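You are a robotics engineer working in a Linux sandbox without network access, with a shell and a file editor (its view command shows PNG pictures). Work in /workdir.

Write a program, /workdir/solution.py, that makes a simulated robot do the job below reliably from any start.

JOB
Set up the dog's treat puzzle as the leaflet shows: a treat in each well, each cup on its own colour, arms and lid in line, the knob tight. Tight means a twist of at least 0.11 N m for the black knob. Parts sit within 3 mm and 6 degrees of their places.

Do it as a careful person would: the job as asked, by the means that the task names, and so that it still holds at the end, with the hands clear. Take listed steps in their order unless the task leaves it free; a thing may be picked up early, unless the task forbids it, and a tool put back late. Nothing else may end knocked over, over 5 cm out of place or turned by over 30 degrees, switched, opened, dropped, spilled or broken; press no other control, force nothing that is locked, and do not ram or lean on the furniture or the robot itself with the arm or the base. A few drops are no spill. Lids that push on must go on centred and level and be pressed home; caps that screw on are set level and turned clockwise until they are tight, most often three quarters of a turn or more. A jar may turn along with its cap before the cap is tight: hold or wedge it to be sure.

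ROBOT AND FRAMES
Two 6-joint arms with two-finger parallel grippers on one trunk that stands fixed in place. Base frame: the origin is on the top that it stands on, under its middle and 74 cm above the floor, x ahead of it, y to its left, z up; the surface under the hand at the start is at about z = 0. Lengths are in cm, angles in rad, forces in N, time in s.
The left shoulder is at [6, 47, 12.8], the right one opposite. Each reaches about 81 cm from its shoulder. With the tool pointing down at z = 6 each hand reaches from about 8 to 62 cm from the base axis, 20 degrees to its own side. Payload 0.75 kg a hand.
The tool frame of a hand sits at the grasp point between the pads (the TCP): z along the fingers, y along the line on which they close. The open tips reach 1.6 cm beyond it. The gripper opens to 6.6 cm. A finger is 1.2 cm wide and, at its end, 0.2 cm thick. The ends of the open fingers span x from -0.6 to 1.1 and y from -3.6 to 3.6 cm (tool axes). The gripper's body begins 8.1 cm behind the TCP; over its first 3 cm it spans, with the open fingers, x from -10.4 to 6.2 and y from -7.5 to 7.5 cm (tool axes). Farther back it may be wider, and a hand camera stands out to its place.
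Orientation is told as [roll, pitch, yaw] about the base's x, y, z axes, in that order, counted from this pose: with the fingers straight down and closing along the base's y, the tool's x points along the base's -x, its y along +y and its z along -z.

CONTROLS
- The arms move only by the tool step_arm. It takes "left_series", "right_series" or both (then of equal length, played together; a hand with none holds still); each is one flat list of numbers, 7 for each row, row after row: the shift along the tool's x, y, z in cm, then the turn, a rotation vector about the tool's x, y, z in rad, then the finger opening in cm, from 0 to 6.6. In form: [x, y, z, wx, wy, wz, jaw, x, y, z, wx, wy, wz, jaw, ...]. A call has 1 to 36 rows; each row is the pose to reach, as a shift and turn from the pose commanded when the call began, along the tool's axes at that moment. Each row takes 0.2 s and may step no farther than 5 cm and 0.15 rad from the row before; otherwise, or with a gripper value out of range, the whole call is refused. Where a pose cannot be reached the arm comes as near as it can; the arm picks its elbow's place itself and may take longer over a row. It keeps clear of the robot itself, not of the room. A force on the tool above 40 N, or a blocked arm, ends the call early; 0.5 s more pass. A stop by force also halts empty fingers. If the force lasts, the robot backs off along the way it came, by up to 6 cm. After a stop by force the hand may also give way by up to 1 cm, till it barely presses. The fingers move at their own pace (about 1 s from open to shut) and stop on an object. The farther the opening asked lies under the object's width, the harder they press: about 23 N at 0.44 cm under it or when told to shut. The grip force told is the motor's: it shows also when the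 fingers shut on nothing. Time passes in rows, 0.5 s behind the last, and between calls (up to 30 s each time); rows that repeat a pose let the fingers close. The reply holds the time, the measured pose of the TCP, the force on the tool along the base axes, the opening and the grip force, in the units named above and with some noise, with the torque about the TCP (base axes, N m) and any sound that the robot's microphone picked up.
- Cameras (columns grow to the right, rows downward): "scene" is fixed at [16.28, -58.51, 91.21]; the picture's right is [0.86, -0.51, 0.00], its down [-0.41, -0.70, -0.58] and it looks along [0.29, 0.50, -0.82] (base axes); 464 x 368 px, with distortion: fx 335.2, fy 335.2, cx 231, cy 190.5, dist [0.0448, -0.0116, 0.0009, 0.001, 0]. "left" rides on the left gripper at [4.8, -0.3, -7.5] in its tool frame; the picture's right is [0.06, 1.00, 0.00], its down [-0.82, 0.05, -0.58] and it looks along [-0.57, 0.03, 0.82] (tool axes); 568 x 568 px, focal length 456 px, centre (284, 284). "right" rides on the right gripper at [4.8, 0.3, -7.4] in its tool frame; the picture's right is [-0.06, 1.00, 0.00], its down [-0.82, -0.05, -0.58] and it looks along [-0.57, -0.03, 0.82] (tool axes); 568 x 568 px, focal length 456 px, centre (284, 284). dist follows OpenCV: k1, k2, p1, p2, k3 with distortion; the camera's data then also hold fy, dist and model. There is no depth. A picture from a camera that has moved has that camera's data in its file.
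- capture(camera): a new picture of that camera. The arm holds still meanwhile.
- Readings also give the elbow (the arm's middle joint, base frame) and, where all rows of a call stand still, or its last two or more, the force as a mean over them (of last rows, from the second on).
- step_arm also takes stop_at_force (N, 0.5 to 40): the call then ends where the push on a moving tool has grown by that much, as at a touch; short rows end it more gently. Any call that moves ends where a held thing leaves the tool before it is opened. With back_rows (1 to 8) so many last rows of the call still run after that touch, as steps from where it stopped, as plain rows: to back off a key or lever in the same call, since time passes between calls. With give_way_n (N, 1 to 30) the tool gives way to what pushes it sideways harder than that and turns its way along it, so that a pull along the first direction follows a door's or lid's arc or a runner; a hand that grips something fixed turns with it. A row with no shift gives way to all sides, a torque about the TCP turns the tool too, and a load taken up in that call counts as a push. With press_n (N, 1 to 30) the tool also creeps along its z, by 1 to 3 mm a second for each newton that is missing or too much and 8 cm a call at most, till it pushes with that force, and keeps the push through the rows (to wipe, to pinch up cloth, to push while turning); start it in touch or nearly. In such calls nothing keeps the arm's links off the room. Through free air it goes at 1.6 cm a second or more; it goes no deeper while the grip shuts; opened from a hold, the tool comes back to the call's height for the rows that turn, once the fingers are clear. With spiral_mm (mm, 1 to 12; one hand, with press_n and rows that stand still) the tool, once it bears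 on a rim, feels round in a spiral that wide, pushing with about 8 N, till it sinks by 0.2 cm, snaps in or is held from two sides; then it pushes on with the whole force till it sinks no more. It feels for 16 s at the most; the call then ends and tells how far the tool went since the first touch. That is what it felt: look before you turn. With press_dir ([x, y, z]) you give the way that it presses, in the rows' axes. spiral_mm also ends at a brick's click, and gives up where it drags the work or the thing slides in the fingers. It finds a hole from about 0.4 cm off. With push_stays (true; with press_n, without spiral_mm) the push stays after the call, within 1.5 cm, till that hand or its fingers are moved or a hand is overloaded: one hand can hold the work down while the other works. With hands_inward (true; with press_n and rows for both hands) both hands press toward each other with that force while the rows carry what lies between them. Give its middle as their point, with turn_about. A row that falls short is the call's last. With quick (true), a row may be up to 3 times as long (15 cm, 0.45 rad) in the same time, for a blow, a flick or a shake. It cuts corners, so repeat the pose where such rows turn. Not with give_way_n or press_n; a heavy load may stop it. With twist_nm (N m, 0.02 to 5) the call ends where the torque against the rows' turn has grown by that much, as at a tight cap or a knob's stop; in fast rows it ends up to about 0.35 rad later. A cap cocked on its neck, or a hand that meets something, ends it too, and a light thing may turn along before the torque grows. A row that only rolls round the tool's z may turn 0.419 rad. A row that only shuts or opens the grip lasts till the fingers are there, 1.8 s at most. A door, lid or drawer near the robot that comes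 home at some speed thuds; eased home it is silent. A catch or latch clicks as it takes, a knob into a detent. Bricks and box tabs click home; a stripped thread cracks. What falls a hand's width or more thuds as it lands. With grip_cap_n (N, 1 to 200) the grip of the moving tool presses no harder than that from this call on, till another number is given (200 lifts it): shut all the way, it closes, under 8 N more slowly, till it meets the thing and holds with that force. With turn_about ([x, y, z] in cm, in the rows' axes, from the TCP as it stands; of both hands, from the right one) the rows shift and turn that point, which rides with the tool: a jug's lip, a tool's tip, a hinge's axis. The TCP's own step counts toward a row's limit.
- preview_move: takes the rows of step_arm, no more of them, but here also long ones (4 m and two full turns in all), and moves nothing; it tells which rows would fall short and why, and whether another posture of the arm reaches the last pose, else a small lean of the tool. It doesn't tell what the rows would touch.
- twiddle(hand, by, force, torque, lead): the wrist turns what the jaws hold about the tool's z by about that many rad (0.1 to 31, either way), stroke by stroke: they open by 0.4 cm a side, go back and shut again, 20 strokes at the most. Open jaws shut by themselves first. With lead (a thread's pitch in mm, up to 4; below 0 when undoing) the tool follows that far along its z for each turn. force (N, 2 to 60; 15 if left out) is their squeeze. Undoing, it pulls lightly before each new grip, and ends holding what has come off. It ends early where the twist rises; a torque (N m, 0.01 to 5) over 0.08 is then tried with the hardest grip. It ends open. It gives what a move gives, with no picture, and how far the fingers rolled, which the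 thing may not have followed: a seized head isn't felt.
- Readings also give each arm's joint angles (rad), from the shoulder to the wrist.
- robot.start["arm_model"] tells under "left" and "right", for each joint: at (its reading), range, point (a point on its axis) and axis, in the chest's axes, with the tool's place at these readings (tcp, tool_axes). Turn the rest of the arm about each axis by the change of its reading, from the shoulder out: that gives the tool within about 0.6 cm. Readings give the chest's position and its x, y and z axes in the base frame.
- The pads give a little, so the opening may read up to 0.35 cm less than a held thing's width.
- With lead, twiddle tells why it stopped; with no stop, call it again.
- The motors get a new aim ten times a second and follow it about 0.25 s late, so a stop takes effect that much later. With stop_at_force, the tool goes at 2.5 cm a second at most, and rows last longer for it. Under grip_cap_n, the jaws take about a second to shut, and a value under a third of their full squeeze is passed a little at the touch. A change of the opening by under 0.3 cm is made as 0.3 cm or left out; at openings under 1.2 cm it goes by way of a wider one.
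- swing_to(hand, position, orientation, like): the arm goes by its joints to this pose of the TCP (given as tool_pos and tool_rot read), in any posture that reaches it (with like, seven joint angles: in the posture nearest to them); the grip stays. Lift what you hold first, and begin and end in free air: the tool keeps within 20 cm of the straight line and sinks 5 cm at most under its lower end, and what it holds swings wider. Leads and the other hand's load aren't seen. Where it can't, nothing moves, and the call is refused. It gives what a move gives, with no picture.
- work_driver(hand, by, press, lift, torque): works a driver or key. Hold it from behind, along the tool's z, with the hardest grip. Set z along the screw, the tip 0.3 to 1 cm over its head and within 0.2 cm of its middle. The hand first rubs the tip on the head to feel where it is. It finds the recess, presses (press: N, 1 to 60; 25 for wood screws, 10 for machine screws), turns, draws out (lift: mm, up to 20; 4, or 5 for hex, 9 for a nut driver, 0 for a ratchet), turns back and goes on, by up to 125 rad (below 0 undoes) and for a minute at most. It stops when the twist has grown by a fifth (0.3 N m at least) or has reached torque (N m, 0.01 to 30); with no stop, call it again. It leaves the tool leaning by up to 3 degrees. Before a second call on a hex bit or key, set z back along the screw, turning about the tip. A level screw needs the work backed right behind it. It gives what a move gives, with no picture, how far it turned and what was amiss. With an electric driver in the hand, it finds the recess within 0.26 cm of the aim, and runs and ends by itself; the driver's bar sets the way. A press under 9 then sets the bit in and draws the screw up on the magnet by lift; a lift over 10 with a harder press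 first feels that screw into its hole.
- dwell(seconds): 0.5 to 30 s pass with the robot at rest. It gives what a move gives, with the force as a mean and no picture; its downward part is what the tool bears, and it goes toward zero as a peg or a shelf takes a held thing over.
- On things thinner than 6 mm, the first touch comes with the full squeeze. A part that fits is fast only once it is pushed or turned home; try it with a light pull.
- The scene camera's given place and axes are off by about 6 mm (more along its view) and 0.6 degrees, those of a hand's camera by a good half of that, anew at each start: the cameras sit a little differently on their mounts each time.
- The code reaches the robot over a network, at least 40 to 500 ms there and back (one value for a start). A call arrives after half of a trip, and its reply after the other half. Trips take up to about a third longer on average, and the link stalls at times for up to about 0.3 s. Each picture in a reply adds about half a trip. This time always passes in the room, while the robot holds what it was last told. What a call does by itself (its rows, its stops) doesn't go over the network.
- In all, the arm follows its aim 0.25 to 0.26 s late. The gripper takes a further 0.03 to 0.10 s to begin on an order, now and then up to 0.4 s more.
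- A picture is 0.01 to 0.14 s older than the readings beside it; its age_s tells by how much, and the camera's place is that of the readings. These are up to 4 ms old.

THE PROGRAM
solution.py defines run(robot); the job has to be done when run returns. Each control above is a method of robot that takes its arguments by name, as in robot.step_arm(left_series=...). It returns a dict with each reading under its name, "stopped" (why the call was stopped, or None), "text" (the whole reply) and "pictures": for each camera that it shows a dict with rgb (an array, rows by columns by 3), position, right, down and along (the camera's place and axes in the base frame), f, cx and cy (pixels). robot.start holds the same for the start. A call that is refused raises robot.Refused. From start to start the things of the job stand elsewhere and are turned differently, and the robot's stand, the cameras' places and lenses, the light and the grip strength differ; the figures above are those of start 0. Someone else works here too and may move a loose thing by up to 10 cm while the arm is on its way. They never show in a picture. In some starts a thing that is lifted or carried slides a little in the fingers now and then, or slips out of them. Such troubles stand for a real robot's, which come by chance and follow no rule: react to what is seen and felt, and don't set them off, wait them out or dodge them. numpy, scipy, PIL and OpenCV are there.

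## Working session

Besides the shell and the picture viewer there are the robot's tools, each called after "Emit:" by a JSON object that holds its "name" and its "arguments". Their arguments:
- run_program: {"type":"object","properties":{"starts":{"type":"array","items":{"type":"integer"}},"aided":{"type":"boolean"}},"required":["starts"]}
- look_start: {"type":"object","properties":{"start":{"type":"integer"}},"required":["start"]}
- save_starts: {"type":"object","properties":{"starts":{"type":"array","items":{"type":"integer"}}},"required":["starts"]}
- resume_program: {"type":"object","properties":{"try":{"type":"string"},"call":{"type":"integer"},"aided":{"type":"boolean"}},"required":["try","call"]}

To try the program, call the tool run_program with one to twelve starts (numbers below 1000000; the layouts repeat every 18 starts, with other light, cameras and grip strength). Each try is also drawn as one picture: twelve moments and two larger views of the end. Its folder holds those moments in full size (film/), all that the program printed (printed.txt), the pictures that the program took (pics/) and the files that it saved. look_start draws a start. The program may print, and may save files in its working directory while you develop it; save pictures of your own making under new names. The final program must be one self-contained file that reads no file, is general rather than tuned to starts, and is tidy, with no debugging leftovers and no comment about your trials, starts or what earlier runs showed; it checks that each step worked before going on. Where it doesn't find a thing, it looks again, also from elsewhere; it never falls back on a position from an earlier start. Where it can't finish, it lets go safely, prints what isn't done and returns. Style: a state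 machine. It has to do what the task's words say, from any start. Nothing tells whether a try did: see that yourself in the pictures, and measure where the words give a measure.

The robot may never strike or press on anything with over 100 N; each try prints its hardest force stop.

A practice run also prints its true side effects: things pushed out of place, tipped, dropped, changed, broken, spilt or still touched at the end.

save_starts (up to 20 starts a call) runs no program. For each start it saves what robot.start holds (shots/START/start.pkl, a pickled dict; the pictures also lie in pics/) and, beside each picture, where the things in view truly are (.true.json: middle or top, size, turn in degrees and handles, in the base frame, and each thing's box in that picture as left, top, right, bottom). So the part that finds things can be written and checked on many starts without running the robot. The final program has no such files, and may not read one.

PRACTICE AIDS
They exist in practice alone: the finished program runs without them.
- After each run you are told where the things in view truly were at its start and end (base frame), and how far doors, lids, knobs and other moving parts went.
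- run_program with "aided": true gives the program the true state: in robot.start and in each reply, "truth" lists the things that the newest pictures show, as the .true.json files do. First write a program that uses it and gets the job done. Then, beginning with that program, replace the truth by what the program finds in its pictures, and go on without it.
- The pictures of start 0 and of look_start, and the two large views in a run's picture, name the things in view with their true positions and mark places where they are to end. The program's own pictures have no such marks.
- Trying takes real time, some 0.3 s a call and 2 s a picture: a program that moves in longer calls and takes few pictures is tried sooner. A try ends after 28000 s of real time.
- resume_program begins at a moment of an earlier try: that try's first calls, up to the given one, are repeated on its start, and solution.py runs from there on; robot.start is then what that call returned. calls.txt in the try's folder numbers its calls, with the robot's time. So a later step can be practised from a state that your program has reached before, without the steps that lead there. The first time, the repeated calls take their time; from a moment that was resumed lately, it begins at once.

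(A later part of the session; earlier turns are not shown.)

```bash
cd /workdir; cat src/c_vision.py
```

```text
# ---------------------------------------------------------------- vision

TABLE_TINT = np.array([0.80, 0.91, 1.0])


def sample(image, uv, how=cv2.INTER_LINEAR):
    """Image values at an array of pixels that has two or three axes."""
    grid = np.asarray(uv, np.float32)
    if grid.ndim == 2:
        return sample(image, grid[:, None], how)[:, 0]
    return cv2.remap(image, grid, None, how, borderMode=cv2.BORDER_REPLICATE)


def table_gains(pictures):
    """White balance that gives the table, which fills most of these pictures, its own tint."""
    pixels = np.vstack([p["rgb"][:300:4, 120:450:4].reshape(-1, 3) for p in pictures]).astype(float)
    pixels = pixels[(pixels.min(1) > 70) & (pixels.max(1) < 245)]
    gains = TABLE_TINT / np.median(pixels / pixels[:, 2:], axis=0)
    return gains / gains.mean()


def colour_masks(image):
    """Which pixels may belong to each colour of thing; glare makes all of them paler."""
    soft = cv2.GaussianBlur(image, (0, 0), 0.8)
    h, s, v = cv2.split(cv2.cvtColor(soft, cv2.COLOR_RGB2HSV))
    warmth = (soft[..., 0] + 1) / (soft[..., 2] + 1)
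    table = (h > 185) & (h < 240) & (warmth < 0.94) & (s < 0.37) & (v > 45)
    bright = np.percentile(v, 80)
    level = np.median(v[table & (v > 0.5 * bright)]) if np.mean(table & (v > 0.5 * bright)) > 0.03 else 0.8 * bright
    lit = v > 28
    return {
        "table": table & (v > 0.42 * level),
        "red": lit & ((h < 15) | (h > 340)) & (s > np.where(v > 200, 0.22, 0.36)),
        "orange": lit & (h > 6) & (h < np.where(v > 225, 46, 36)) & (s > np.interp(h, [29, 35], [0.3, 0.38])),
        "brown": lit & (h > 8) & (h < 36) & (s > 0.33),
        "wood": ((h > 22) & (h < 70) & (s > 0.14) & (v > 0.4 * level)) | ((warmth > 0.99) & (s < 0.2) & (v > 200)),
        "yellow": lit & (h > 39) & (h < 68) & (s > np.interp(h, [42, 50, 57], [0.55, 0.38, 0.27])),
        "green": lit & (h > 90) & (h < 160) & (s > 0.2),
        "teal": lit & (h > 160) & (h < 194) & (s > 0.2),
        "blue": lit & (h > 202) & (h < 235) & (s > 0.39),
        "purple": lit & (h > 250) & (h < 305) & (s > 0.17),
        "pale": (warmth > np.where(v > 225, 0.915, 0.95)) & (s < 0.22) & (v > 0.75 * level),
        "dark": (v < 0.25 * level) | ((v < 0.58 * level) & (s < 0.2)),
    }


class View:
    """A picture with the poses of its camera and of the tool that carries it."""

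    def __init__(self, picture, gains, reading, tool, camera):
        self.reading, self.tool, self.camera = reading, tool, camera
        self.image = np.minimum(picture["rgb"] * gains, 255 * gains.min()).astype(np.float32)
        self.focal = picture["f"]
        self.centre = np.array([picture["cx"], picture["cy"]]) - 0.5
        self.size = np.array(self.image.shape[1::-1])
        self.masks = {name: mask.astype(np.float32) for name, mask in colour_masks(self.image).items()}
        self.hidden = np.zeros(self.image.shape[:2], np.uint8)

    def project(self, points):
        q = (points - self.camera[0]) @ self.camera[1]
        return q[..., :2] / np.maximum(q[..., 2:], 0.5) * self.focal + self.centre

    def on_plane(self, uv, z):
        rays = np.c_[(uv - self.centre) / self.focal, np.ones(len(uv))] @ self.camera[1].T
        return self.camera[0] + rays * ((z - self.camera[0][2]) / np.minimum(rays[:, 2:], -0.05))

    def cover(self, points, margin=0, onto=None):
        """Mask of the convex body with these points."""
        mask = np.zeros_like(self.hidden) if onto is None else onto
        hull = cv2.convexHull(np.clip(self.project(points), -8000, 8000).round().astype(np.int32))
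        cv2.fillConvexPoly(mask, hull, 1)
        if margin:
            cv2.polylines(mask, [hull], True, 1, 2 * margin)
        return mask

    def hide_fingers(self, opening):
        for side in (-1, 1):
            edge = finger_edge(opening, side)
            far = np.vstack([edge[0] + 0.95 * (edge[0] - edge[1]), edge[4] + 1.6 * (edge[4] - edge[3])])
            self.cover(apply(self.tool, np.vstack([edge, far, far + [0.0, 3.0 * side, 0.0]])), 4, self.hidden)

    def shows(self, uv, hidden=None):
        inside = np.all((uv > 1) & (uv < self.size - 2), axis=-1)
        return inside & (sample(self.hidden if hidden is None else hidden, uv, cv2.INTER_NEAREST) == 0)

    def jacobian(self, points, normals, pivot):
        """How points move along picture normals when they are shifted, and turned about a pivot."""
        q = (points - self.camera[0]) @ self.camera[1]
        g = np.c_[normals, -(normals * q[:, :2]).sum(1) / q[:, 2]] * (self.focal / q[:, 2:])
        g = g @ self.camera[1].T
        return np.c_[g, np.cross(points - pivot, g)]


def loop_edges(view, loop, count):
    """Even samples of a closed convex loop of points, with outward normals in the picture."""
    loop = np.vstack([loop, loop[:1]])
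    along = np.r_[0.0, np.cumsum(norm(np.diff(loop, axis=0), axis=1))]
    at = (np.arange(count) + 0.5) / count * along[-1]
    points, ahead = (np.column_stack([np.interp(t, along, c) for c in loop.T]) for t in (at, at + 1e-3))
    front = (points - view.camera[0]) @ view.camera[1][:, 2] > 1.5
    uv = view.project(points)
    step = view.project(ahead) - uv
    normals = np.c_[step[:, 1], -step[:, 0]] / (norm(step, axis=1, keepdims=True) + 1e-12)
    normals *= np.sign(((uv - uv.mean(0)) * normals).sum(1))[:, None]
    return points[front], normals[front]


def model_edges(view, shape, pose):
    """Groups (points, normals, colour inside or None, is the outline) that the thing should show."""
    body = apply(pose, shape.hull if shape.outline is None else shape.outline)
    hull = cv2.convexHull(view.project(body).astype(np.float32), returnPoints=False)[:, 0]
    points, normals = loop_edges(view, body[hull], 60 if shape.is_round else 140)
    if shape.spots:
        top = points[:, 2] > pose[0][2] + 0.8 * shape.height
        points, normals = points[top], normals[top]
    groups = [(points, normals, shape.colour, True)]
    for x, radius in shape.holes:
        groups.append((*loop_edges(view, apply(pose, circle(radius, shape.height, x)), 36), None, False))
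    for x, y, colour in shape.spots:
        groups.append((*loop_edges(view, apply(pose, circle(SPOT_RADIUS, shape.height, x, y)), 48), colour, False))
    return [group for group in groups if len(group[0])]


def edge_offsets(view, uv, normals, colour, reach, is_fine, hidden):
    """Where the edge lies along each normal: (offset in pixels, is in view, was found)."""
    steps = np.linspace(-reach, reach, 4 * int(reach) + 1)
    line = uv[:, None] + steps[None, :, None] * normals[:, None]
    seen = view.shows(line, hidden).all(1)
    if colour is not None:
        share = sample(view.masks[colour], line)
        starts, ends = share[:, :3].max(1) > 0.5, share[:, -2:].max(1) < 0.5
    if colour is None or is_fine:
        profile = sample(view.image, line)
        outer = profile[:, -2:].mean(1)
        contrast = profile[:, :2].mean(1) - outer
        if colour not in (None, "pale", "dark"):    # blind to shadows on the ground
            contrast -= outer * ((contrast * outer).sum(1) / ((outer ** 2).sum(1) + 1))[:, None]
        size = norm(contrast, axis=1)
        share = np.clip(np.einsum("nsc,nc->ns", profile - outer[:, None], contrast) / (size[:, None] ** 2 + 1e-6), 0, 1)
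        found = size > (22 if colour is None else np.where(starts, np.where(ends, 8, 16), 40))
    else:
        share, found = np.maximum.accumulate(share[:, ::-1], axis=1)[:, ::-1], starts & ends
    return (share.mean(1) - 0.5) * (2 * reach + 0.5), seen, seen & found


@dataclass
class Fit:
    shape: Shape
    pose: tuple
    twist: np.ndarray           # shift and turn from the guess, about the pivot
    information: np.ndarray     # of the twist, from the picture alone
    seen: float                 # share of the model's edges that is in view
    match: float                # share of those that the picture bears out

    def slack(self, lever):
        """How far the picture leaves a thing open to slide or, at a lever, to turn on its plane."""
        scale = np.array([1.0, 1.0, 1 / lever])
        planar = self.information[np.ix_([0, 1, 5], [0, 1, 5])] * np.outer(scale, scale)
        return max(np.linalg.eigvalsh(planar)[0], 1e-6) ** -0.5


def fit_shape(view, shape, guess, spread, reach=14, axes=np.eye(3), pivot=None, hidden=None):
    """Moves a shape from a guessed pose onto its edges in the picture.

    spread holds the expected errors of the guess: three shifts and three turns along axes.
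    """
    pivot = guess[0] if pivot is None else pivot
    basis = np.kron(np.eye(2), axes)
    prior = np.diag(np.r_[np.zeros(6), 1 / 0.4 ** 2])
    prior[:6, :6] = basis @ np.diag(1 / np.square(spread)) @ basis.T
    state, pose = np.zeros(7), guess    # the seventh is how much the outline is blurred outward
    rough = round(shape.roughness * view.focal / norm(guess[0] + shape.height * UP - view.camera[0]))
    if shape.colour is None:
        reach = min(reach, 0.3 * np.ptp(view.project(apply(guess, shape.hull)), axis=0).min())
    for window in [r for r in (28, 20, 14, 14, 9, 6, 4) if r <= reach] + [4, 3, 3]:
        is_fine, window = window < 5, window + rough
        rows, offsets, seen, found = [], [], [], []
        for points, normals, colour, is_outline in model_edges(view, shape, pose):
            uv = view.project(points)
            if colour is None and window > max(6, 0.3 * np.ptp(uv, axis=0).min()):
                continue
            offset, in_view, ok = edge_offsets(view, uv, normals, colour, window, is_fine, hidden)
            rows.append(np.c_[view.jacobian(points, normals, pivot + state[:3]), np.full(len(points), is_outline)])
            offsets.append(offset - state[6] * is_outline)
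            seen.append(in_view)
            found.append(ok)
        if not rows:
            return Fit(shape, guess, np.zeros(6), np.zeros((6, 6)), 0.0, 0.0)
        rows, offsets, seen, found = map(np.concatenate, (rows, offsets, seen, found))
        step, noise = np.zeros(7), max(1.0, window / 5, rough)
        for scale in (window, window / 2, window / 4, window / 4):
            weights = found / (1 + ((offsets - rows @ step) / (scale + rough)) ** 2) / noise ** 2
            information = rows.T @ (rows * weights[:, None])
            step = np.linalg.solve(information + prior, rows.T @ (weights * offsets) - prior @ state)
        state += step
        turn = rexp(state[3:6])
        pose = pivot + state[:3] + turn @ (guess[0] - pivot), turn @ guess[1]
    good = found & (np.abs(offsets - rows @ step) < 1.3 + rough)
    information = information[:6, :6] - np.outer(information[:6, 6], information[6, :6]) / (information + prior)[6, 6]
    return Fit(shape, pose, state[:6], information, seen.mean(), good.sum() / max(seen.sum(), 1))


def blobs(view, colour, z, least_area, hidden):
    """Patches of a colour, each as points on the plane at height z, with its area there."""
    mask = cv2.morphologyEx(np.uint8(view.masks[colour] * (hidden == 0)), cv2.MORPH_OPEN, np.ones((3, 3)))
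    for contour in cv2.findContours(mask, cv2.RETR_CCOMP, cv2.CHAIN_APPROX_NONE)[0]:
        if len(contour) > 24 and cv2.contourArea(contour, True) < 0:
            rim = np.float32(view.on_plane(contour[:, 0].astype(float), z)[:, :2])
            area = cv2.contourArea(rim)
            if area > least_area and np.abs(rim).max() < 110:
                yield rim, area


def share_of(view, colour, points, hidden=None):
    """Share of those points in view that show a colour; 0 if there are hardly any."""
    uv = view.project(points)
    seen = view.shows(uv, hidden)
    return sample(view.masks[colour], uv)[seen].mean() if seen.sum() >= 4 else 0.0


def share_around(view, colour, shape, pose, hidden):
    """Share of a colour in a band round a thing."""
    body = apply(pose, shape.hull)
    width = max(2, round(0.5 * view.focal / norm(pose[0] - view.camera[0])))
    band = (view.cover(body, 2 * width) > view.cover(body, width)) & (hidden == 0)
    return view.masks[colour][band].mean() if band.any() else 0.0


def standout(view, fit, hidden):
    """How much more of a part's colour there is within its outline than round it."""
    inside = view.cover(apply(fit.pose, fit.shape.hull)) > hidden
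    filled = view.masks[fit.shape.colour][inside].sum() / max(inside.sum(), 1)
    return filled - share_around(view, fit.shape.colour, fit.shape, fit.pose, hidden)


def is_wrong_way_round(view, fit, hidden):
    """Whether a hollow part shows a dark mouth where it should be shut, or the other way round."""
    for end, is_open in fit.shape.ends:
        end = compose(fit.pose, end)
        rings = view.project(np.array([apply(end, circle(share * fit.shape.half_width)) for share in (0.9, 0.7)]))
        seen, sight = view.shows(rings, hidden).all(0), view.camera[0] - end[0]
        if seen.sum() > 12 and sight @ end[1][:, 2] > 0.3 * norm(sight):
            rim, inside = sample(view.image, rings[:, seen]).max(-1)
            return (np.percentile(inside, 15) < 0.56 * np.median(rim)) != is_open
    return False


def fit_resting(view, shape, guess, slack, hidden, may_lean):
    """Fits a thing at rest that is expected within slack of a pose."""
    reach = view.focal * min(slack, 0.9) / norm(guess[0] - view.camera[0])
    rise, tilt = (0.8 * slack, 0.2 * slack) if may_lean else (0.15, 1e-3)
    spread = [2 * slack, 2 * slack, rise, tilt, tilt, 1e-3 if shape.is_round else 0.3 * slack]
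    fit = fit_shape(view, shape, guess, spread, reach, hidden=hidden)
    is_sound = lean(fit.pose[1]) < 0.6 and not is_wrong_way_round(view, fit, hidden)
    return fit if is_sound else replace(fit, match=0.0)


def fit_sunk_treat(view, seat, hidden):
    """Fits the top of a treat in its well: an even brown disc within a gap of another shade."""
    def distinctness(pose):
        rings = [view.project(apply(pose, circle(radius, SUNK_TREAT.height))) for radius in (0.6, 1.05, 1.28)]
        seen = view.shows(np.array(rings), hidden).all(0)
        core, inner, outer = (sample(view.image, ring)[seen] for ring in rings)
        inside, outside = (np.minimum(norm(ring - core, axis=1) / (norm(core, axis=1) + 1), 0.3) for ring in (inner, outer))
        return (outside - inside).sum() / max(seen.sum(), 16)

    guesses = [compose(seat, upright(x, y, 0.0)) for x, y in product(np.linspace(-0.4, 0.4, 9), repeat=2)]
    fit = fit_shape(view, SUNK_TREAT, max(guesses, key=distinctness), [0.2, 0.2, 0.15, 0.003, 0.003, 0.003], 4, hidden=hidden)
    is_brown = share_of(view, "brown", apply(fit.pose, circle(0.7, SUNK_TREAT.height)), hidden) > 0.6
    return fit if is_brown and fit.match > 0.8 else replace(fit, match=0.0)


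def find_parts(view, name, z, hidden, has_fallen=False):
    """Fits of all parts of a kind that the picture shows at height z; fallen ones may lean or be tipped."""
    shape = SHAPES[name]
    footprint = 4 * shape.half_length * shape.half_width
    level = shape.height * (1.0 if shape.outline is not None else 0.6)
    fits = []
    for rim, area in blobs(view, shape.colour, z + level, 0.3 * footprint, hidden):
        (x, y), (a, b), angle = cv2.minAreaRect(rim)
        if area > 4 * footprint or max(a, b) > 2 * shape.half_length + 3 * shape.height:
            continue
        yaw, unseen = np.radians(angle + 90 * (b > a)), shape.half_length - max(a, b) / 2
        shifts = (-unseen, 0.0, unseen) if unseen > 0.4 and not shape.is_round else (0.0,)
        guesses = [(shape, upright(x + shift * np.cos(yaw), y + shift * np.sin(yaw), z, yaw)) for shift in shifts]
        guesses += [(other, upright(x, y, z, turn)) for other in TIPPED.get(name, []) if has_fallen
                    for turn in np.arange(1 if other.is_round else 12) * np.pi / 6]
        best, score = None, 0.7 if has_fallen else 0.6
        for may_lean, (posture, guess) in product((False, True)[:1 + has_fallen], guesses):
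            doubt = 0.12 * may_lean + 0.04 * posture.is_tipped
            if score < 0.97 - doubt:
                fit = fit_resting(view, posture, guess, 1.0, hidden, may_lean)
                is_likely = fit.seen > (0.65 if doubt else 0.45) and -0.7 < fit.twist[2] < (3.0 if may_lean else 0.7)
                if is_likely and fit.match - doubt > score:
                    best, score = fit, fit.match - doubt
        fits += [best] if best else []
    return fits


def board_spots(view, hidden):
    """The coloured discs on wood: (area, middle, place on the board)."""
    for colour, place in SPOTS.items():
        for rim, area in blobs(view, colour, BOARD_TOP, 7.0, hidden):
            middle, radius = cv2.minEnclosingCircle(rim)
            if radius < 5.5 and share_of(view, "wood", circle(radius + 0.4, BOARD_TOP, *middle), hidden) > 0.45:
                yield area, np.array(middle), np.array(place)


def guess_board(spots):
    """Board poses that pairs of discs suggest."""
    spots = sorted(spots, key=lambda spot: -spot[0])
    for i, (_, a, place_a) in enumerate(spots):
        for _, b, place_b in spots[:i]:
            apart, true_apart = complex(*(a - b)), complex(*(place_a - place_b))
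            if abs(true_apart) > 0 and abs(abs(apart / true_apart) - 1) < 0.2:
                yaw = np.angle(apart / true_apart)
                yield upright(*((a + b) / 2 - rz(yaw)[:2, :2] @ (place_a + place_b) / 2), 0.0, yaw)


def fit_mount(view, opening):
    """The camera's shift on its mount, from the outline of the open fingers; None if unclear.

    The view has the tool frame for its world.
    """
    grey = view.image.max(2)
    home, shift, share = view.camera, np.zeros(3), np.linspace(0.08, 0.92, 16)[:, None]
    for reach in (45, 30, 15, 8, 4, 3, 3):
        view.camera = home[0] + shift, home[1]
        rows, offsets = [], []
        for side in (-1, 1):
            corners = finger_edge(opening, side)
            for k in (0, 2, 3):
                a, b = corners[k], corners[k + 1]
                points = a + share * (b - a)
                step = np.diff(view.project(np.array([a, b])), axis=0)[0]
                normals = np.tile(side * np.array([-step[1], step[0]]) / norm(step), (len(points), 1))
                steps = np.linspace(-reach, reach, 4 * reach + 1)
                line = view.project(points)[:, None] + steps[None, :, None] * normals[:, None]
                profile = sample(grey, line)
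                dark, light = profile[:, :2].mean(1, keepdims=True), profile[:, -2:].mean(1, keepdims=True)
                ok = view.shows(line).all(1) & (dark[:, 0] < 0.55 * light[:, 0]) & (light[:, 0] > 70)
                inside = np.clip((light - profile) / (light - dark + 1e-6), 0, 1)
                inside = inside > 0.5 if reach > 4 else inside
                rows.append(-view.jacobian(points, normals, np.zeros(3))[ok, :3])
                offsets.append(((inside.mean(1) - 0.5) * (2 * reach + 0.5))[ok])
        rows, offsets, step = np.vstack(rows), np.concatenate(offsets), np.zeros(3)
        for scale in (reach, reach / 2, reach / 4):
            weights = 1 / (1 + ((offsets - rows @ step) / scale) ** 2)
            step = np.linalg.solve(rows.T @ (rows * weights[:, None]) + 5 * np.eye(3), rows.T @ (weights * offsets))
        shift += step
    return shift if np.sum(np.abs(offsets - rows @ step) < 1.2) > 55 else None
```

```bash
cd /workdir; cat src/d_arm.py src/e_hand.py
```

```text
# ---------------------------------------------------------------- the arms

class Arm:
    """Kinematics of one arm, in the frame of its own readings."""

    LEAST_BEND = 0.24

    def __init__(self, start, name):
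        model = start["arm_model"][name]
        points = np.array(model["point"])
        upper = points[3] - points[1]
        self.shoulder = points[1] + start["chest position"]
        self.upper, self.fore, self.hand = norm(upper), norm(points[5] - points[3]), norm(model["tcp"] - points[5])
        self.bend = np.arctan2(np.cross(UP, upper) @ model["axis"][1], upper[2]) - model["at"][1]
        self.limits = np.array(model["range"])[[0, 1, 3, 4, 5, 6]]
        self.side = np.sign(self.shoulder[1])

    def forward(self, q):
        swivel = rz(q[0])
        fore = swivel @ ry(q[1] + q[2])
        tool = fore @ rz(q[3]) @ ry(q[4]) @ rz(q[5])
        upper = swivel @ ry(q[1] + self.bend)
        return self.shoulder + self.upper * upper[:, 2] + self.fore * fore[:, 2] + self.hand * tool[:, 2], tool

    def inverse(self, pose):
        wrist = pose[0] - self.hand * pose[1][:, 2] - self.shoulder
        cosine = (wrist @ wrist - self.upper ** 2 - self.fore ** 2) / (2 * self.upper * self.fore)
        elbow = np.arccos(np.clip(cosine, -1.0, 1.0))
        swivel = np.arctan2(wrist[1], wrist[0])
        lift = (np.arctan2(norm(wrist[:2]), wrist[2]) - self.bend
                - np.arctan2(self.fore * np.sin(elbow), self.upper + self.fore * np.cos(elbow)))
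        w = (rz(swivel) @ ry(lift + elbow + self.bend)).T @ pose[1]
        return np.array([swivel, lift, elbow + self.bend, np.arctan2(w[1, 2], w[0, 2]),
                         np.arccos(np.clip(w[2, 2], -1.0, 1.0)), np.arctan2(w[2, 1], -w[2, 0])])

    def margin(self, q):
        """How far the joints are from their limits and the elbow from being stretched."""
        elbow = 0.4 * (q[2] - self.bend - self.LEAST_BEND)
        return min((q - self.limits[:, 0]).min(), (self.limits[:, 1] - q).min(), elbow)

    def loads(self, q):
        """Levers of the weight about shoulder and elbow, as shares of the longest."""
        fore, hand = np.sin(q[1] + q[2]), np.sin(q[1] + q[2] + q[4])
        return np.array([0.55 * np.sin(q[1] + self.bend) + 0.35 * fore + 0.1 * hand, 0.8 * fore + 0.2 * hand])

    def crowds_foot(self, tool):
        """The robot keeps a low gripper off the arm's foot; only the camera's side may come close."""
        body = tool[0] - 7.0 * tool[1][:, 2]
        is_narrow = abs(wrap(heading(tool[1]) - self.azimuth(body))) < 0.15 and tool[1][2, 0] > -0.01
        return norm((body - self.shoulder)[:2]) < (15.5 if is_narrow else 18.3)

    def azimuth(self, point):
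        return np.arctan2(point[1] - self.shoulder[1], point[0] - self.shoulder[0])

    def to_polar(self, pose):
        """Azimuth and radius about the shoulder, height, heading from the azimuth, and lean."""
        azimuth, yaw = self.azimuth(pose[0]), heading(pose[1])
        return np.r_[azimuth, norm((pose[0] - self.shoulder)[:2]), pose[0][2], wrap(yaw - azimuth),
                     rlog(rz(-yaw) @ pose[1] @ DOWN)]

    def from_polar(self, v):
        position = np.r_[self.shoulder[:2] + v[1] * np.array([np.cos(v[0]), np.sin(v[0])]), v[2]]
        return position, rz(v[0] + v[3]) @ rexp(v[4:]) @ DOWN

    def outlook(self, azimuth, radius, z, tilt):
        return self.from_polar(np.r_[azimuth, radius, z, 0.0, 0.0, -tilt, 0.0])

    def within_reach(self, pose, spare=0.0):
        """The pose, drawn in towards the shoulder as far as the arm's length demands."""
        wrist = pose[0] - self.hand * pose[1][:, 2] - self.shoulder
        longest = (self.upper + self.fore) * np.cos(self.LEAST_BEND / 2) - spare
        excess = norm(wrist[:2]) - np.sqrt(max(longest ** 2 - wrist[2] ** 2, 100.0))
        return pose[0] - max(excess, 0.0) * np.r_[wrist[:2], 0.0] / norm(wrist[:2]), pose[1]

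    def path(self, waypoints, step=3.0):
        """Poses that swing round the shoulder through the waypoints and slow down at the end."""
        corners = [self.to_polar(pose) for pose in waypoints]
        points = corners[:1]
        for a, b in zip(corners, corners[1:]):
            d = b - a
            rows = max(norm([d[0] * max(a[1], b[1]), d[1], d[2]]) / step, (abs(d[0] + d[3]) + norm(d[4:])) / 0.09)
            points += list(np.linspace(a, b, int(np.ceil(rows - 1e-3)) + 1)[1:])
        points = points + corners[-1:] if len(points) == 1 else points
        points.insert(-1, 0.3 * points[-2] + 0.7 * points[-1])
        return [self.within_reach(self.from_polar(v)) for v in points[1:]]


class Friction:
    """Kalman filter over how far an arm's joints trail their command.

    Per joint: the middle of its dead band, and the band's width as a share of the usual.
    """

    SLIP = np.array([2.0, 3.0, 3.0, 2.5, 2.5, 2.5]) / 1000
    SPREAD = np.array([4.0, 12.0, 8.0, 4.0, 5.0, 4.0]) / 1000

    def __init__(self, arm):
        self.arm = arm
        self.state = np.r_[np.zeros(6), np.ones(6)]
        self.cov = np.diag(np.r_[self.SPREAD, [0.3] * 6] ** 2)

    def usual(self, q):
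        """Middle and half width of the dead bands; both grow with the arm's reach."""
        radius = norm((self.arm.forward(q)[0] - self.arm.shoulder)[:2])
        middle = [0.0, np.interp(radius, [25, 60], [-1.0, -28.0]), 0.0, 0.0, 0.0, 0.0]
        band = [4.5, np.interp(radius, [25, 52], [7.0, 12.0]), 7.5, 3.0, 3.5, 4.5]
        return np.array(middle) / 1000, np.array(band) / 1000

    def lag(self, q, way):
        middle, band = self.usual(q)
        return middle + self.state[:6] + way * band * self.state[6:]

    def reset(self):
        self.state[:6], self.cov[:6], self.cov[:, :6] = 0.0, 0.0, 0.0
        self.cov[:6, :6] = np.diag(2 * self.SPREAD) ** 2

    def learn(self, start, q, aim, way):
        """Takes in a move from start to q, which drove the joints the given ways towards aim."""
        self.cov[:6, :6] += np.diag(self.SPREAD ** 2 * (0.01 + norm(q - start) ** 2))
        surprise = aim - q - self.lag(q, way)
        driven = (way != 0) & ((way * (q - start) > 0.002) | (way * surprise > 0))
        stretch = 0.04 / (self.arm.upper * np.sin(max(q[2] - self.arm.bend, 0.2) / 2))
        play = stretch * np.array([0.0, -0.5, 1.0, 0.0, -0.5, 0.0])
        noise = (np.diag(self.SLIP ** 2) + np.outer(play, play))[np.ix_(driven, driven)]
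        slope = np.c_[np.eye(6), np.diag(way * self.usual(q)[1])][driven]
        gain = self.cov @ slope.T @ np.linalg.inv(slope @ self.cov @ slope.T + noise)
        self.state += gain @ surprise[driven]
        self.state[6:] = np.clip(self.state[6:], 0.3, 2.5)
        self.cov -= gain @ slope @ self.cov


class Calibration:
    """Kalman filter over the errors of both arms and the pose of the board.

    Per arm: six joint offsets, two sags, the shift of its foot, and shift and turn of its camera.
    """

    SPREAD = np.r_[0.02, 0.012, 0.012, 0.05, 0.025, 0.05, 0.01, 0.01, 0.3, 0.3, 0.2, [0.04] * 3, [0.006] * 3]
    VIEW_NOISE = np.diag(np.square([0.04] * 3 + [0.002] * 3))
    BOARD_DRIFT = (0.05, 0.05, 0.002)
    SIZE = len(SPREAD)

    def __init__(self):
        self.state = np.zeros(2 * self.SIZE + 3)
        self.cov = np.diag(np.square(np.r_[self.SPREAD, self.SPREAD, 1.0, 1.0, 1.0]))

    def of(self, index, state=None):
        return (self.state if state is None else state)[index * self.SIZE:(index + 1) * self.SIZE]

    @property
    def board(self):
        x, y, yaw = self.state[-3:]
        return upright(x, y, 0.0, yaw)

    def update(self, hand, view, fit, known):
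        """Takes in a fit of the board, made about the view's tool point; False if it makes no sense."""
        pivot, camera = view.tool[0], view.camera
        weight = fit.information @ np.linalg.inv(np.eye(6) + self.VIEW_NOISE @ fit.information)

        def miss(state):
            x, y, yaw = state[-3:]
            expected = compose(camera, compose(invert(hand.poses(view.reading, state)[1]), upright(x, y, 0.0, yaw)))
            change = compose(fit.pose, invert(expected))
            return np.r_[apply(change, pivot) - pivot, rlog(change[1])]

        for has_moved in (False, True)[not known:]:
            prior, cov = self.state.copy(), self.cov.copy()
            if has_moved:
                prior[-3:] = *fit.pose[0][:2], heading(fit.pose[1])
            cov[-3:, -3:] += np.diag(np.square([5.0, 5.0, 0.3] if has_moved else self.BOARD_DRIFT))
            state, firmness = prior, np.linalg.inv(cov)
            for _ in range(2):
                residual = miss(state)
                slope = np.column_stack([(residual - miss(state + 1e-4 * e)) / 1e-4 for e in np.eye(len(state))])
                cov = np.linalg.inv(firmness + slope.T @ weight @ slope)
                state = prior + cov @ slope.T @ weight @ (residual + slope @ (state - prior))
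            residual = miss(state)
            self.strain = residual @ weight @ residual + (state - prior) @ firmness @ (state - prior)
            if self.strain < 50:
                self.state, self.cov = state, (cov + cov.T) / 2
                view.tool, view.camera = hand.poses(view.reading)
                return True
        return False


class Setback(Exception):
    """Something went wrong that another try may mend."""


class Hand:
    """An arm with its gripper and camera, moved by calibrated poses."""

    STICKY = np.array([2.0, 2.0, 2.0, 1.8, 1.8, 5.0]) / 1000    # smaller joint steps are left out
    LEAN = 0.02
    SLIPS = [(0.0, -0.25, 0.0), (0.0, -0.6, 0.0), (0.0, 0.35, 0.0), (0.6, 0.0, 0.0), (-0.6, 0.0, 0.0)]    # x, z, pitch
    SWINGS = list(product([0.0], (0.0, -0.4), (0.15, -0.15, 0.35, -0.35)))

    def __init__(self, robot, index, name, calibration):
        self.robot, self.index, self.name, self.calibration = robot, index, name, calibration
        self.arm = Arm(robot.start, name)
        self.friction = Friction(self.arm)
        self.note(robot.start)
        self.mount = compose(invert(self.reading), self.camera_of(robot.start["pictures"][name]))
        self.mount_shift = np.zeros(3)
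        self.gains = np.ones(3)
        self.jaw, self.load = FULL_OPENING, None
        self.forget_command()

    # what the readings mean

    @staticmethod
    def camera_of(picture):
        u, _, v = np.linalg.svd(np.c_[picture["right"], picture["down"], picture["along"]])
        return np.array(picture["position"], float), u @ v

    def note(self, reply):
        axes = Rotation.from_euler("xyz", reply[self.name + "_tool_rot"]).as_matrix() @ DOWN
        self.reading = np.array(reply[self.name + "_tool_pos"], float), axes
        self.opening = reply[self.name + "_opening"]
        self.twist = -axes[:, 2] @ reply[self.name + "_moment"] / max(abs(axes[2, 2]), 0.5)

    @property
    def joints(self):
        return self.arm.inverse(self.reading)

    @property
    def tool(self):
        return self.tool_at(self.joints)

    def offsets(self, q, errors):
        return errors[:6] + np.r_[0.0, errors[6:8] * self.arm.loads(q), 0.0, 0.0, 0.0]

    def tool_at(self, q, state=None):
        errors = self.calibration.of(self.index, state)
        position, axes = self.arm.forward(q + self.offsets(q, errors))
        return position + errors[8:11], axes

    def joints_for(self, pose):
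        errors = self.calibration.of(self.index)
        q = self.arm.inverse((pose[0] - errors[8:11], pose[1]))
        return q - self.offsets(q, errors)

    def poses(self, reading, state=None):
        """The poses of tool and camera that belong to a reading."""
        errors = self.calibration.of(self.index, state)
        tool = self.tool_at(self.arm.inverse(reading), state)
        mount = self.mount[0] + self.mount_shift + errors[11:14], rexp(errors[14:17]) @ self.mount[1]
        return tool, compose(tool, mount)

    def margin(self, pose):
        return self.arm.margin(self.joints_for(pose))

    # the camera

    def snap(self):
        return dict(self.robot.capture(camera=self.name)["pictures"][self.name], reading=self.reading)

    def view(self, picture):
        view = View(picture, self.gains, picture["reading"], *self.poses(picture["reading"]))
        view.hide_fingers(self.opening)
        return view

    def look(self):
        """A new view, in which the load is measured and then counts as hidden."""
        view = self.view(self.snap())
        if self.load:
            self.measure_load(view)
            view.cover(apply(compose(view.tool, self.load.pose), self.load.shape.hull), 4, view.hidden)
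        return view

    def fits_round(self, shape):
        return -0.55 < self.opening - 2 * shape.half_width < 0.3

    def measure_load(self, view):
        """Finds how the load sits, also if it has slid or swung in the fingers."""
        shape, pose = self.load.shape, compose(view.tool, self.load.pose)
        if not self.fits_round(shape):
            raise Setback(f"the {self.load.name} has slipped out")
        pads = apply(view.tool, [shape.pad, 0.0, TIP[2] - shape.bite / 2])
        model = replace(shape, colour=None, outline=None) if shape.is_round else shape
        turns = [0.003, 0.003, 0.003] if shape.is_round else [0.01, 0.05, 0.02]

        def attempt(shifts, x=0.0, z=0.0, pitch=0.0):
            turn = rexp(pitch * pose[1][:, 1])
            guess = pads + turn @ (pose[0] - pads) + pose[1] @ [x, 0.0, z], turn @ pose[1]
            return fit_shape(view, model, guess, shifts + turns, 14, pose[1], pads)

        best = attempt([0.3, 0.07, 0.08])
        score = best.match - 0.2 * (norm(best.twist[:3]) > 0.15)
        for x, z, pitch in self.SLIPS + self.SWINGS * (not shape.is_round):
            if score > 0.8:
                break
            fit = attempt([0.1, 0.07, 0.25], x, z, pitch)
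            if fit.match > score + 0.1:
                best, score = fit, fit.match
        if best.match > 0.55:
            self.load.pose = compose(invert(view.tool), best.pose)
        return best

    def learn_camera(self, pictures):
        """Takes white balance and the camera's true place from pictures of the table with open fingers."""
        self.gains = table_gains(pictures)
        shifts = [fit_mount(View(picture, self.gains, None, None, self.mount), self.opening) for picture in pictures]
        shifts = [shift for shift in shifts if shift is not None]
        if shifts:
            self.mount_shift = np.median(shifts, axis=0)
        return bool(shifts)

    # moving

    def forget_command(self):
        self.friction.reset()
        self.command = self.arm.forward(self.joints + self.friction.lag(self.joints, 0.0))

    def row(self, pose):
        shift, turn = compose(invert(self.command), pose)
        return [float(value) for value in (*shift, *rlog(turn), self.jaw)]

    def send(self, commands, **options):
        rows = [np.array(self.row(pose)) for pose in commands]
        parts = 1 + int(max(norm(rows[0][:3]) / 4.5, norm(rows[0][3:6]) / 0.14))
        rows[:0] = [rows[0] * ([k / parts] * 6 + [1.0]) for k in range(1, parts)]
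        reply = self.robot.step_arm(**{self.name + "_series": np.concatenate(rows).tolist()}, **options)
        self.note(reply)
        self.command = commands[-1]
        if reply["stopped"] or "out of reach" in reply["text"]:
            self.forget_command()
        if reply["stopped"]:
            raise Setback(f"the {self.name} hand was stopped: {reply['stopped']}")

    def follow(self, targets, touching=False):
        """Plays joint targets, leading each joint that has to move by its friction."""
        start, way, commands = self.joints, np.zeros(6), []
        last, aim = start.copy(), self.arm.inverse(self.command)
        for q in targets:
            moves = np.abs(q - last) > np.where(way * (q - last) > 0, 0.0, self.STICKY)
            way[moves], last[moves] = np.sign(q - last)[moves], q[moves]
            aim = np.where(way != 0, last + self.friction.lag(q, way), aim)
            commands.append(self.arm.forward(aim))
        self.send(commands)
        if not touching:
            self.friction.learn(start, self.joints, aim, way)
            if np.abs(self.friction.state[:6]).max() > 0.05:
                self.forget_command()

    def travel(self, path, touching=False):
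        for i in range(0, len(path), 24):
            self.follow([self.joints_for(pose) for pose in path[i:i + 24]], touching)

    def roll(self, angle):
        """Turns the last joint alone."""
        calls = int(np.ceil(abs(angle) / 3.0))
        for _ in range(calls):
            turns = np.linspace(0.0, angle / calls, 2 + int(abs(angle) / calls / 0.3))[1:]
            self.follow(self.joints + np.outer(turns, np.eye(6)[5]), touching=True)

    def slide(self, pose, step=1.5):
        self.travel(self.arm.path([self.tool, pose], step))

    def miss(self, pose, point):
        return apply(pose, point) - apply(self.tool, point)

    def nudge(self, pose, point, height=0.0, touching=False):
        """A short move that brings a point of the tool to where it is at a pose.

        The big joints move in jerks, so they stay where the wrist can make up for them.
        """
        start, q, goal = self.joints, self.joints_for(pose), apply(pose, point)

        def error(joints):
            tool = self.tool_at(joints)
            return np.r_[(goal - apply(tool, point))[:2], wrap(heading(pose[1]) - heading(tool[1]))]

        for stay in ([0, 1, 2], [1, 2], [0], []):
            end = q.copy()
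            end[stay] = start[stay]
            slope = np.column_stack([(error(end) - error(end + 1e-4 * e)) / 1e-4 for e in np.eye(6)[3:]])
            end[3:] += np.linalg.solve(slope.T @ slope + 1e-3 * np.eye(3), slope.T @ error(end))
            tool = self.tool_at(end)
            if norm(rlog(pose[1].T @ tool[1])) < self.LEAN and (1 not in stay or abs(goal - apply(tool, point))[2] < height):
                break
        step = end - start
        rows = min(24, 1 + int(max(norm(pose[0] - self.tool[0]) / 0.5, np.abs(step).max() / 0.06)))
        run_up = end - np.sign(step) * (np.abs(step) > self.STICKY) * [0.0, 0.0, 0.0, 0.012, 0.012, 0.0]
        small = 1 in stay and np.abs(step).max() < 0.01
        self.follow([run_up, run_up, end] if small else np.linspace(start, end, rows + 1)[1:], touching)

    def settle(self, pose, point, tolerance, height):
        """Nudges until a point of the tool is where it would be at the pose."""
        misses = []
        for _ in range(8):
            miss, turn = self.miss(pose, point), norm(rlog(pose[1].T @ self.tool[1]))
            if norm(miss[:2]) < tolerance and abs(miss[2]) < height and turn < 1.5 * self.LEAN:
                return
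            misses.append(norm(miss))
            if len(misses) > 2 and min(misses[-2:]) > 0.8:
                break
            self.nudge(pose, point, height)
        miss = self.miss(pose, point)
        if norm(miss[:2]) > tolerance + 0.12 or abs(miss[2]) > height + 0.2:
            raise Setback(f"the {self.name} hand doesn't come to rest where it should")

    def feel_for_hole(self):
        """Presses the load down lightly and moves it in a small spiral until it sinks."""
        down = [float(value) for value in -self.command[1][2]]
        series = {self.name + "_series": self.row(self.command) * 3}
        self.note(self.robot.step_arm(**series, press_n=4, spiral_mm=3, press_dir=down))
        self.forget_command()

    def shut(self, squeeze):
        self.jaw = 0.0
        self.send([self.command] * 2, grip_cap_n=squeeze)

    def open(self, opening):
        self.jaw = opening
        for _ in range(4):
            self.send([self.command] * 2)
            if self.opening > opening - 0.35:
                return
        raise Setback(f"the {self.name} fingers don't open")

    def let_go(self):
        if self.jaw == 0.0:
            self.open(min(self.opening + 1.5, FULL_OPENING))
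        self.load = None

    def pause(self):
        self.send([self.command] * 3)

    def feel_twist(self):
        """The torque about the vertical that works against a clockwise turn."""
        self.pause()
        return self.twist

    def can_reach(self, pose):
        """Asks the robot, which also keeps clear of its own body."""
        row = self.row(self.arm.forward(self.joints_for(pose)))
        return "every row is in reach" in self.robot.preview_move(**{self.name + "_series": row})
```

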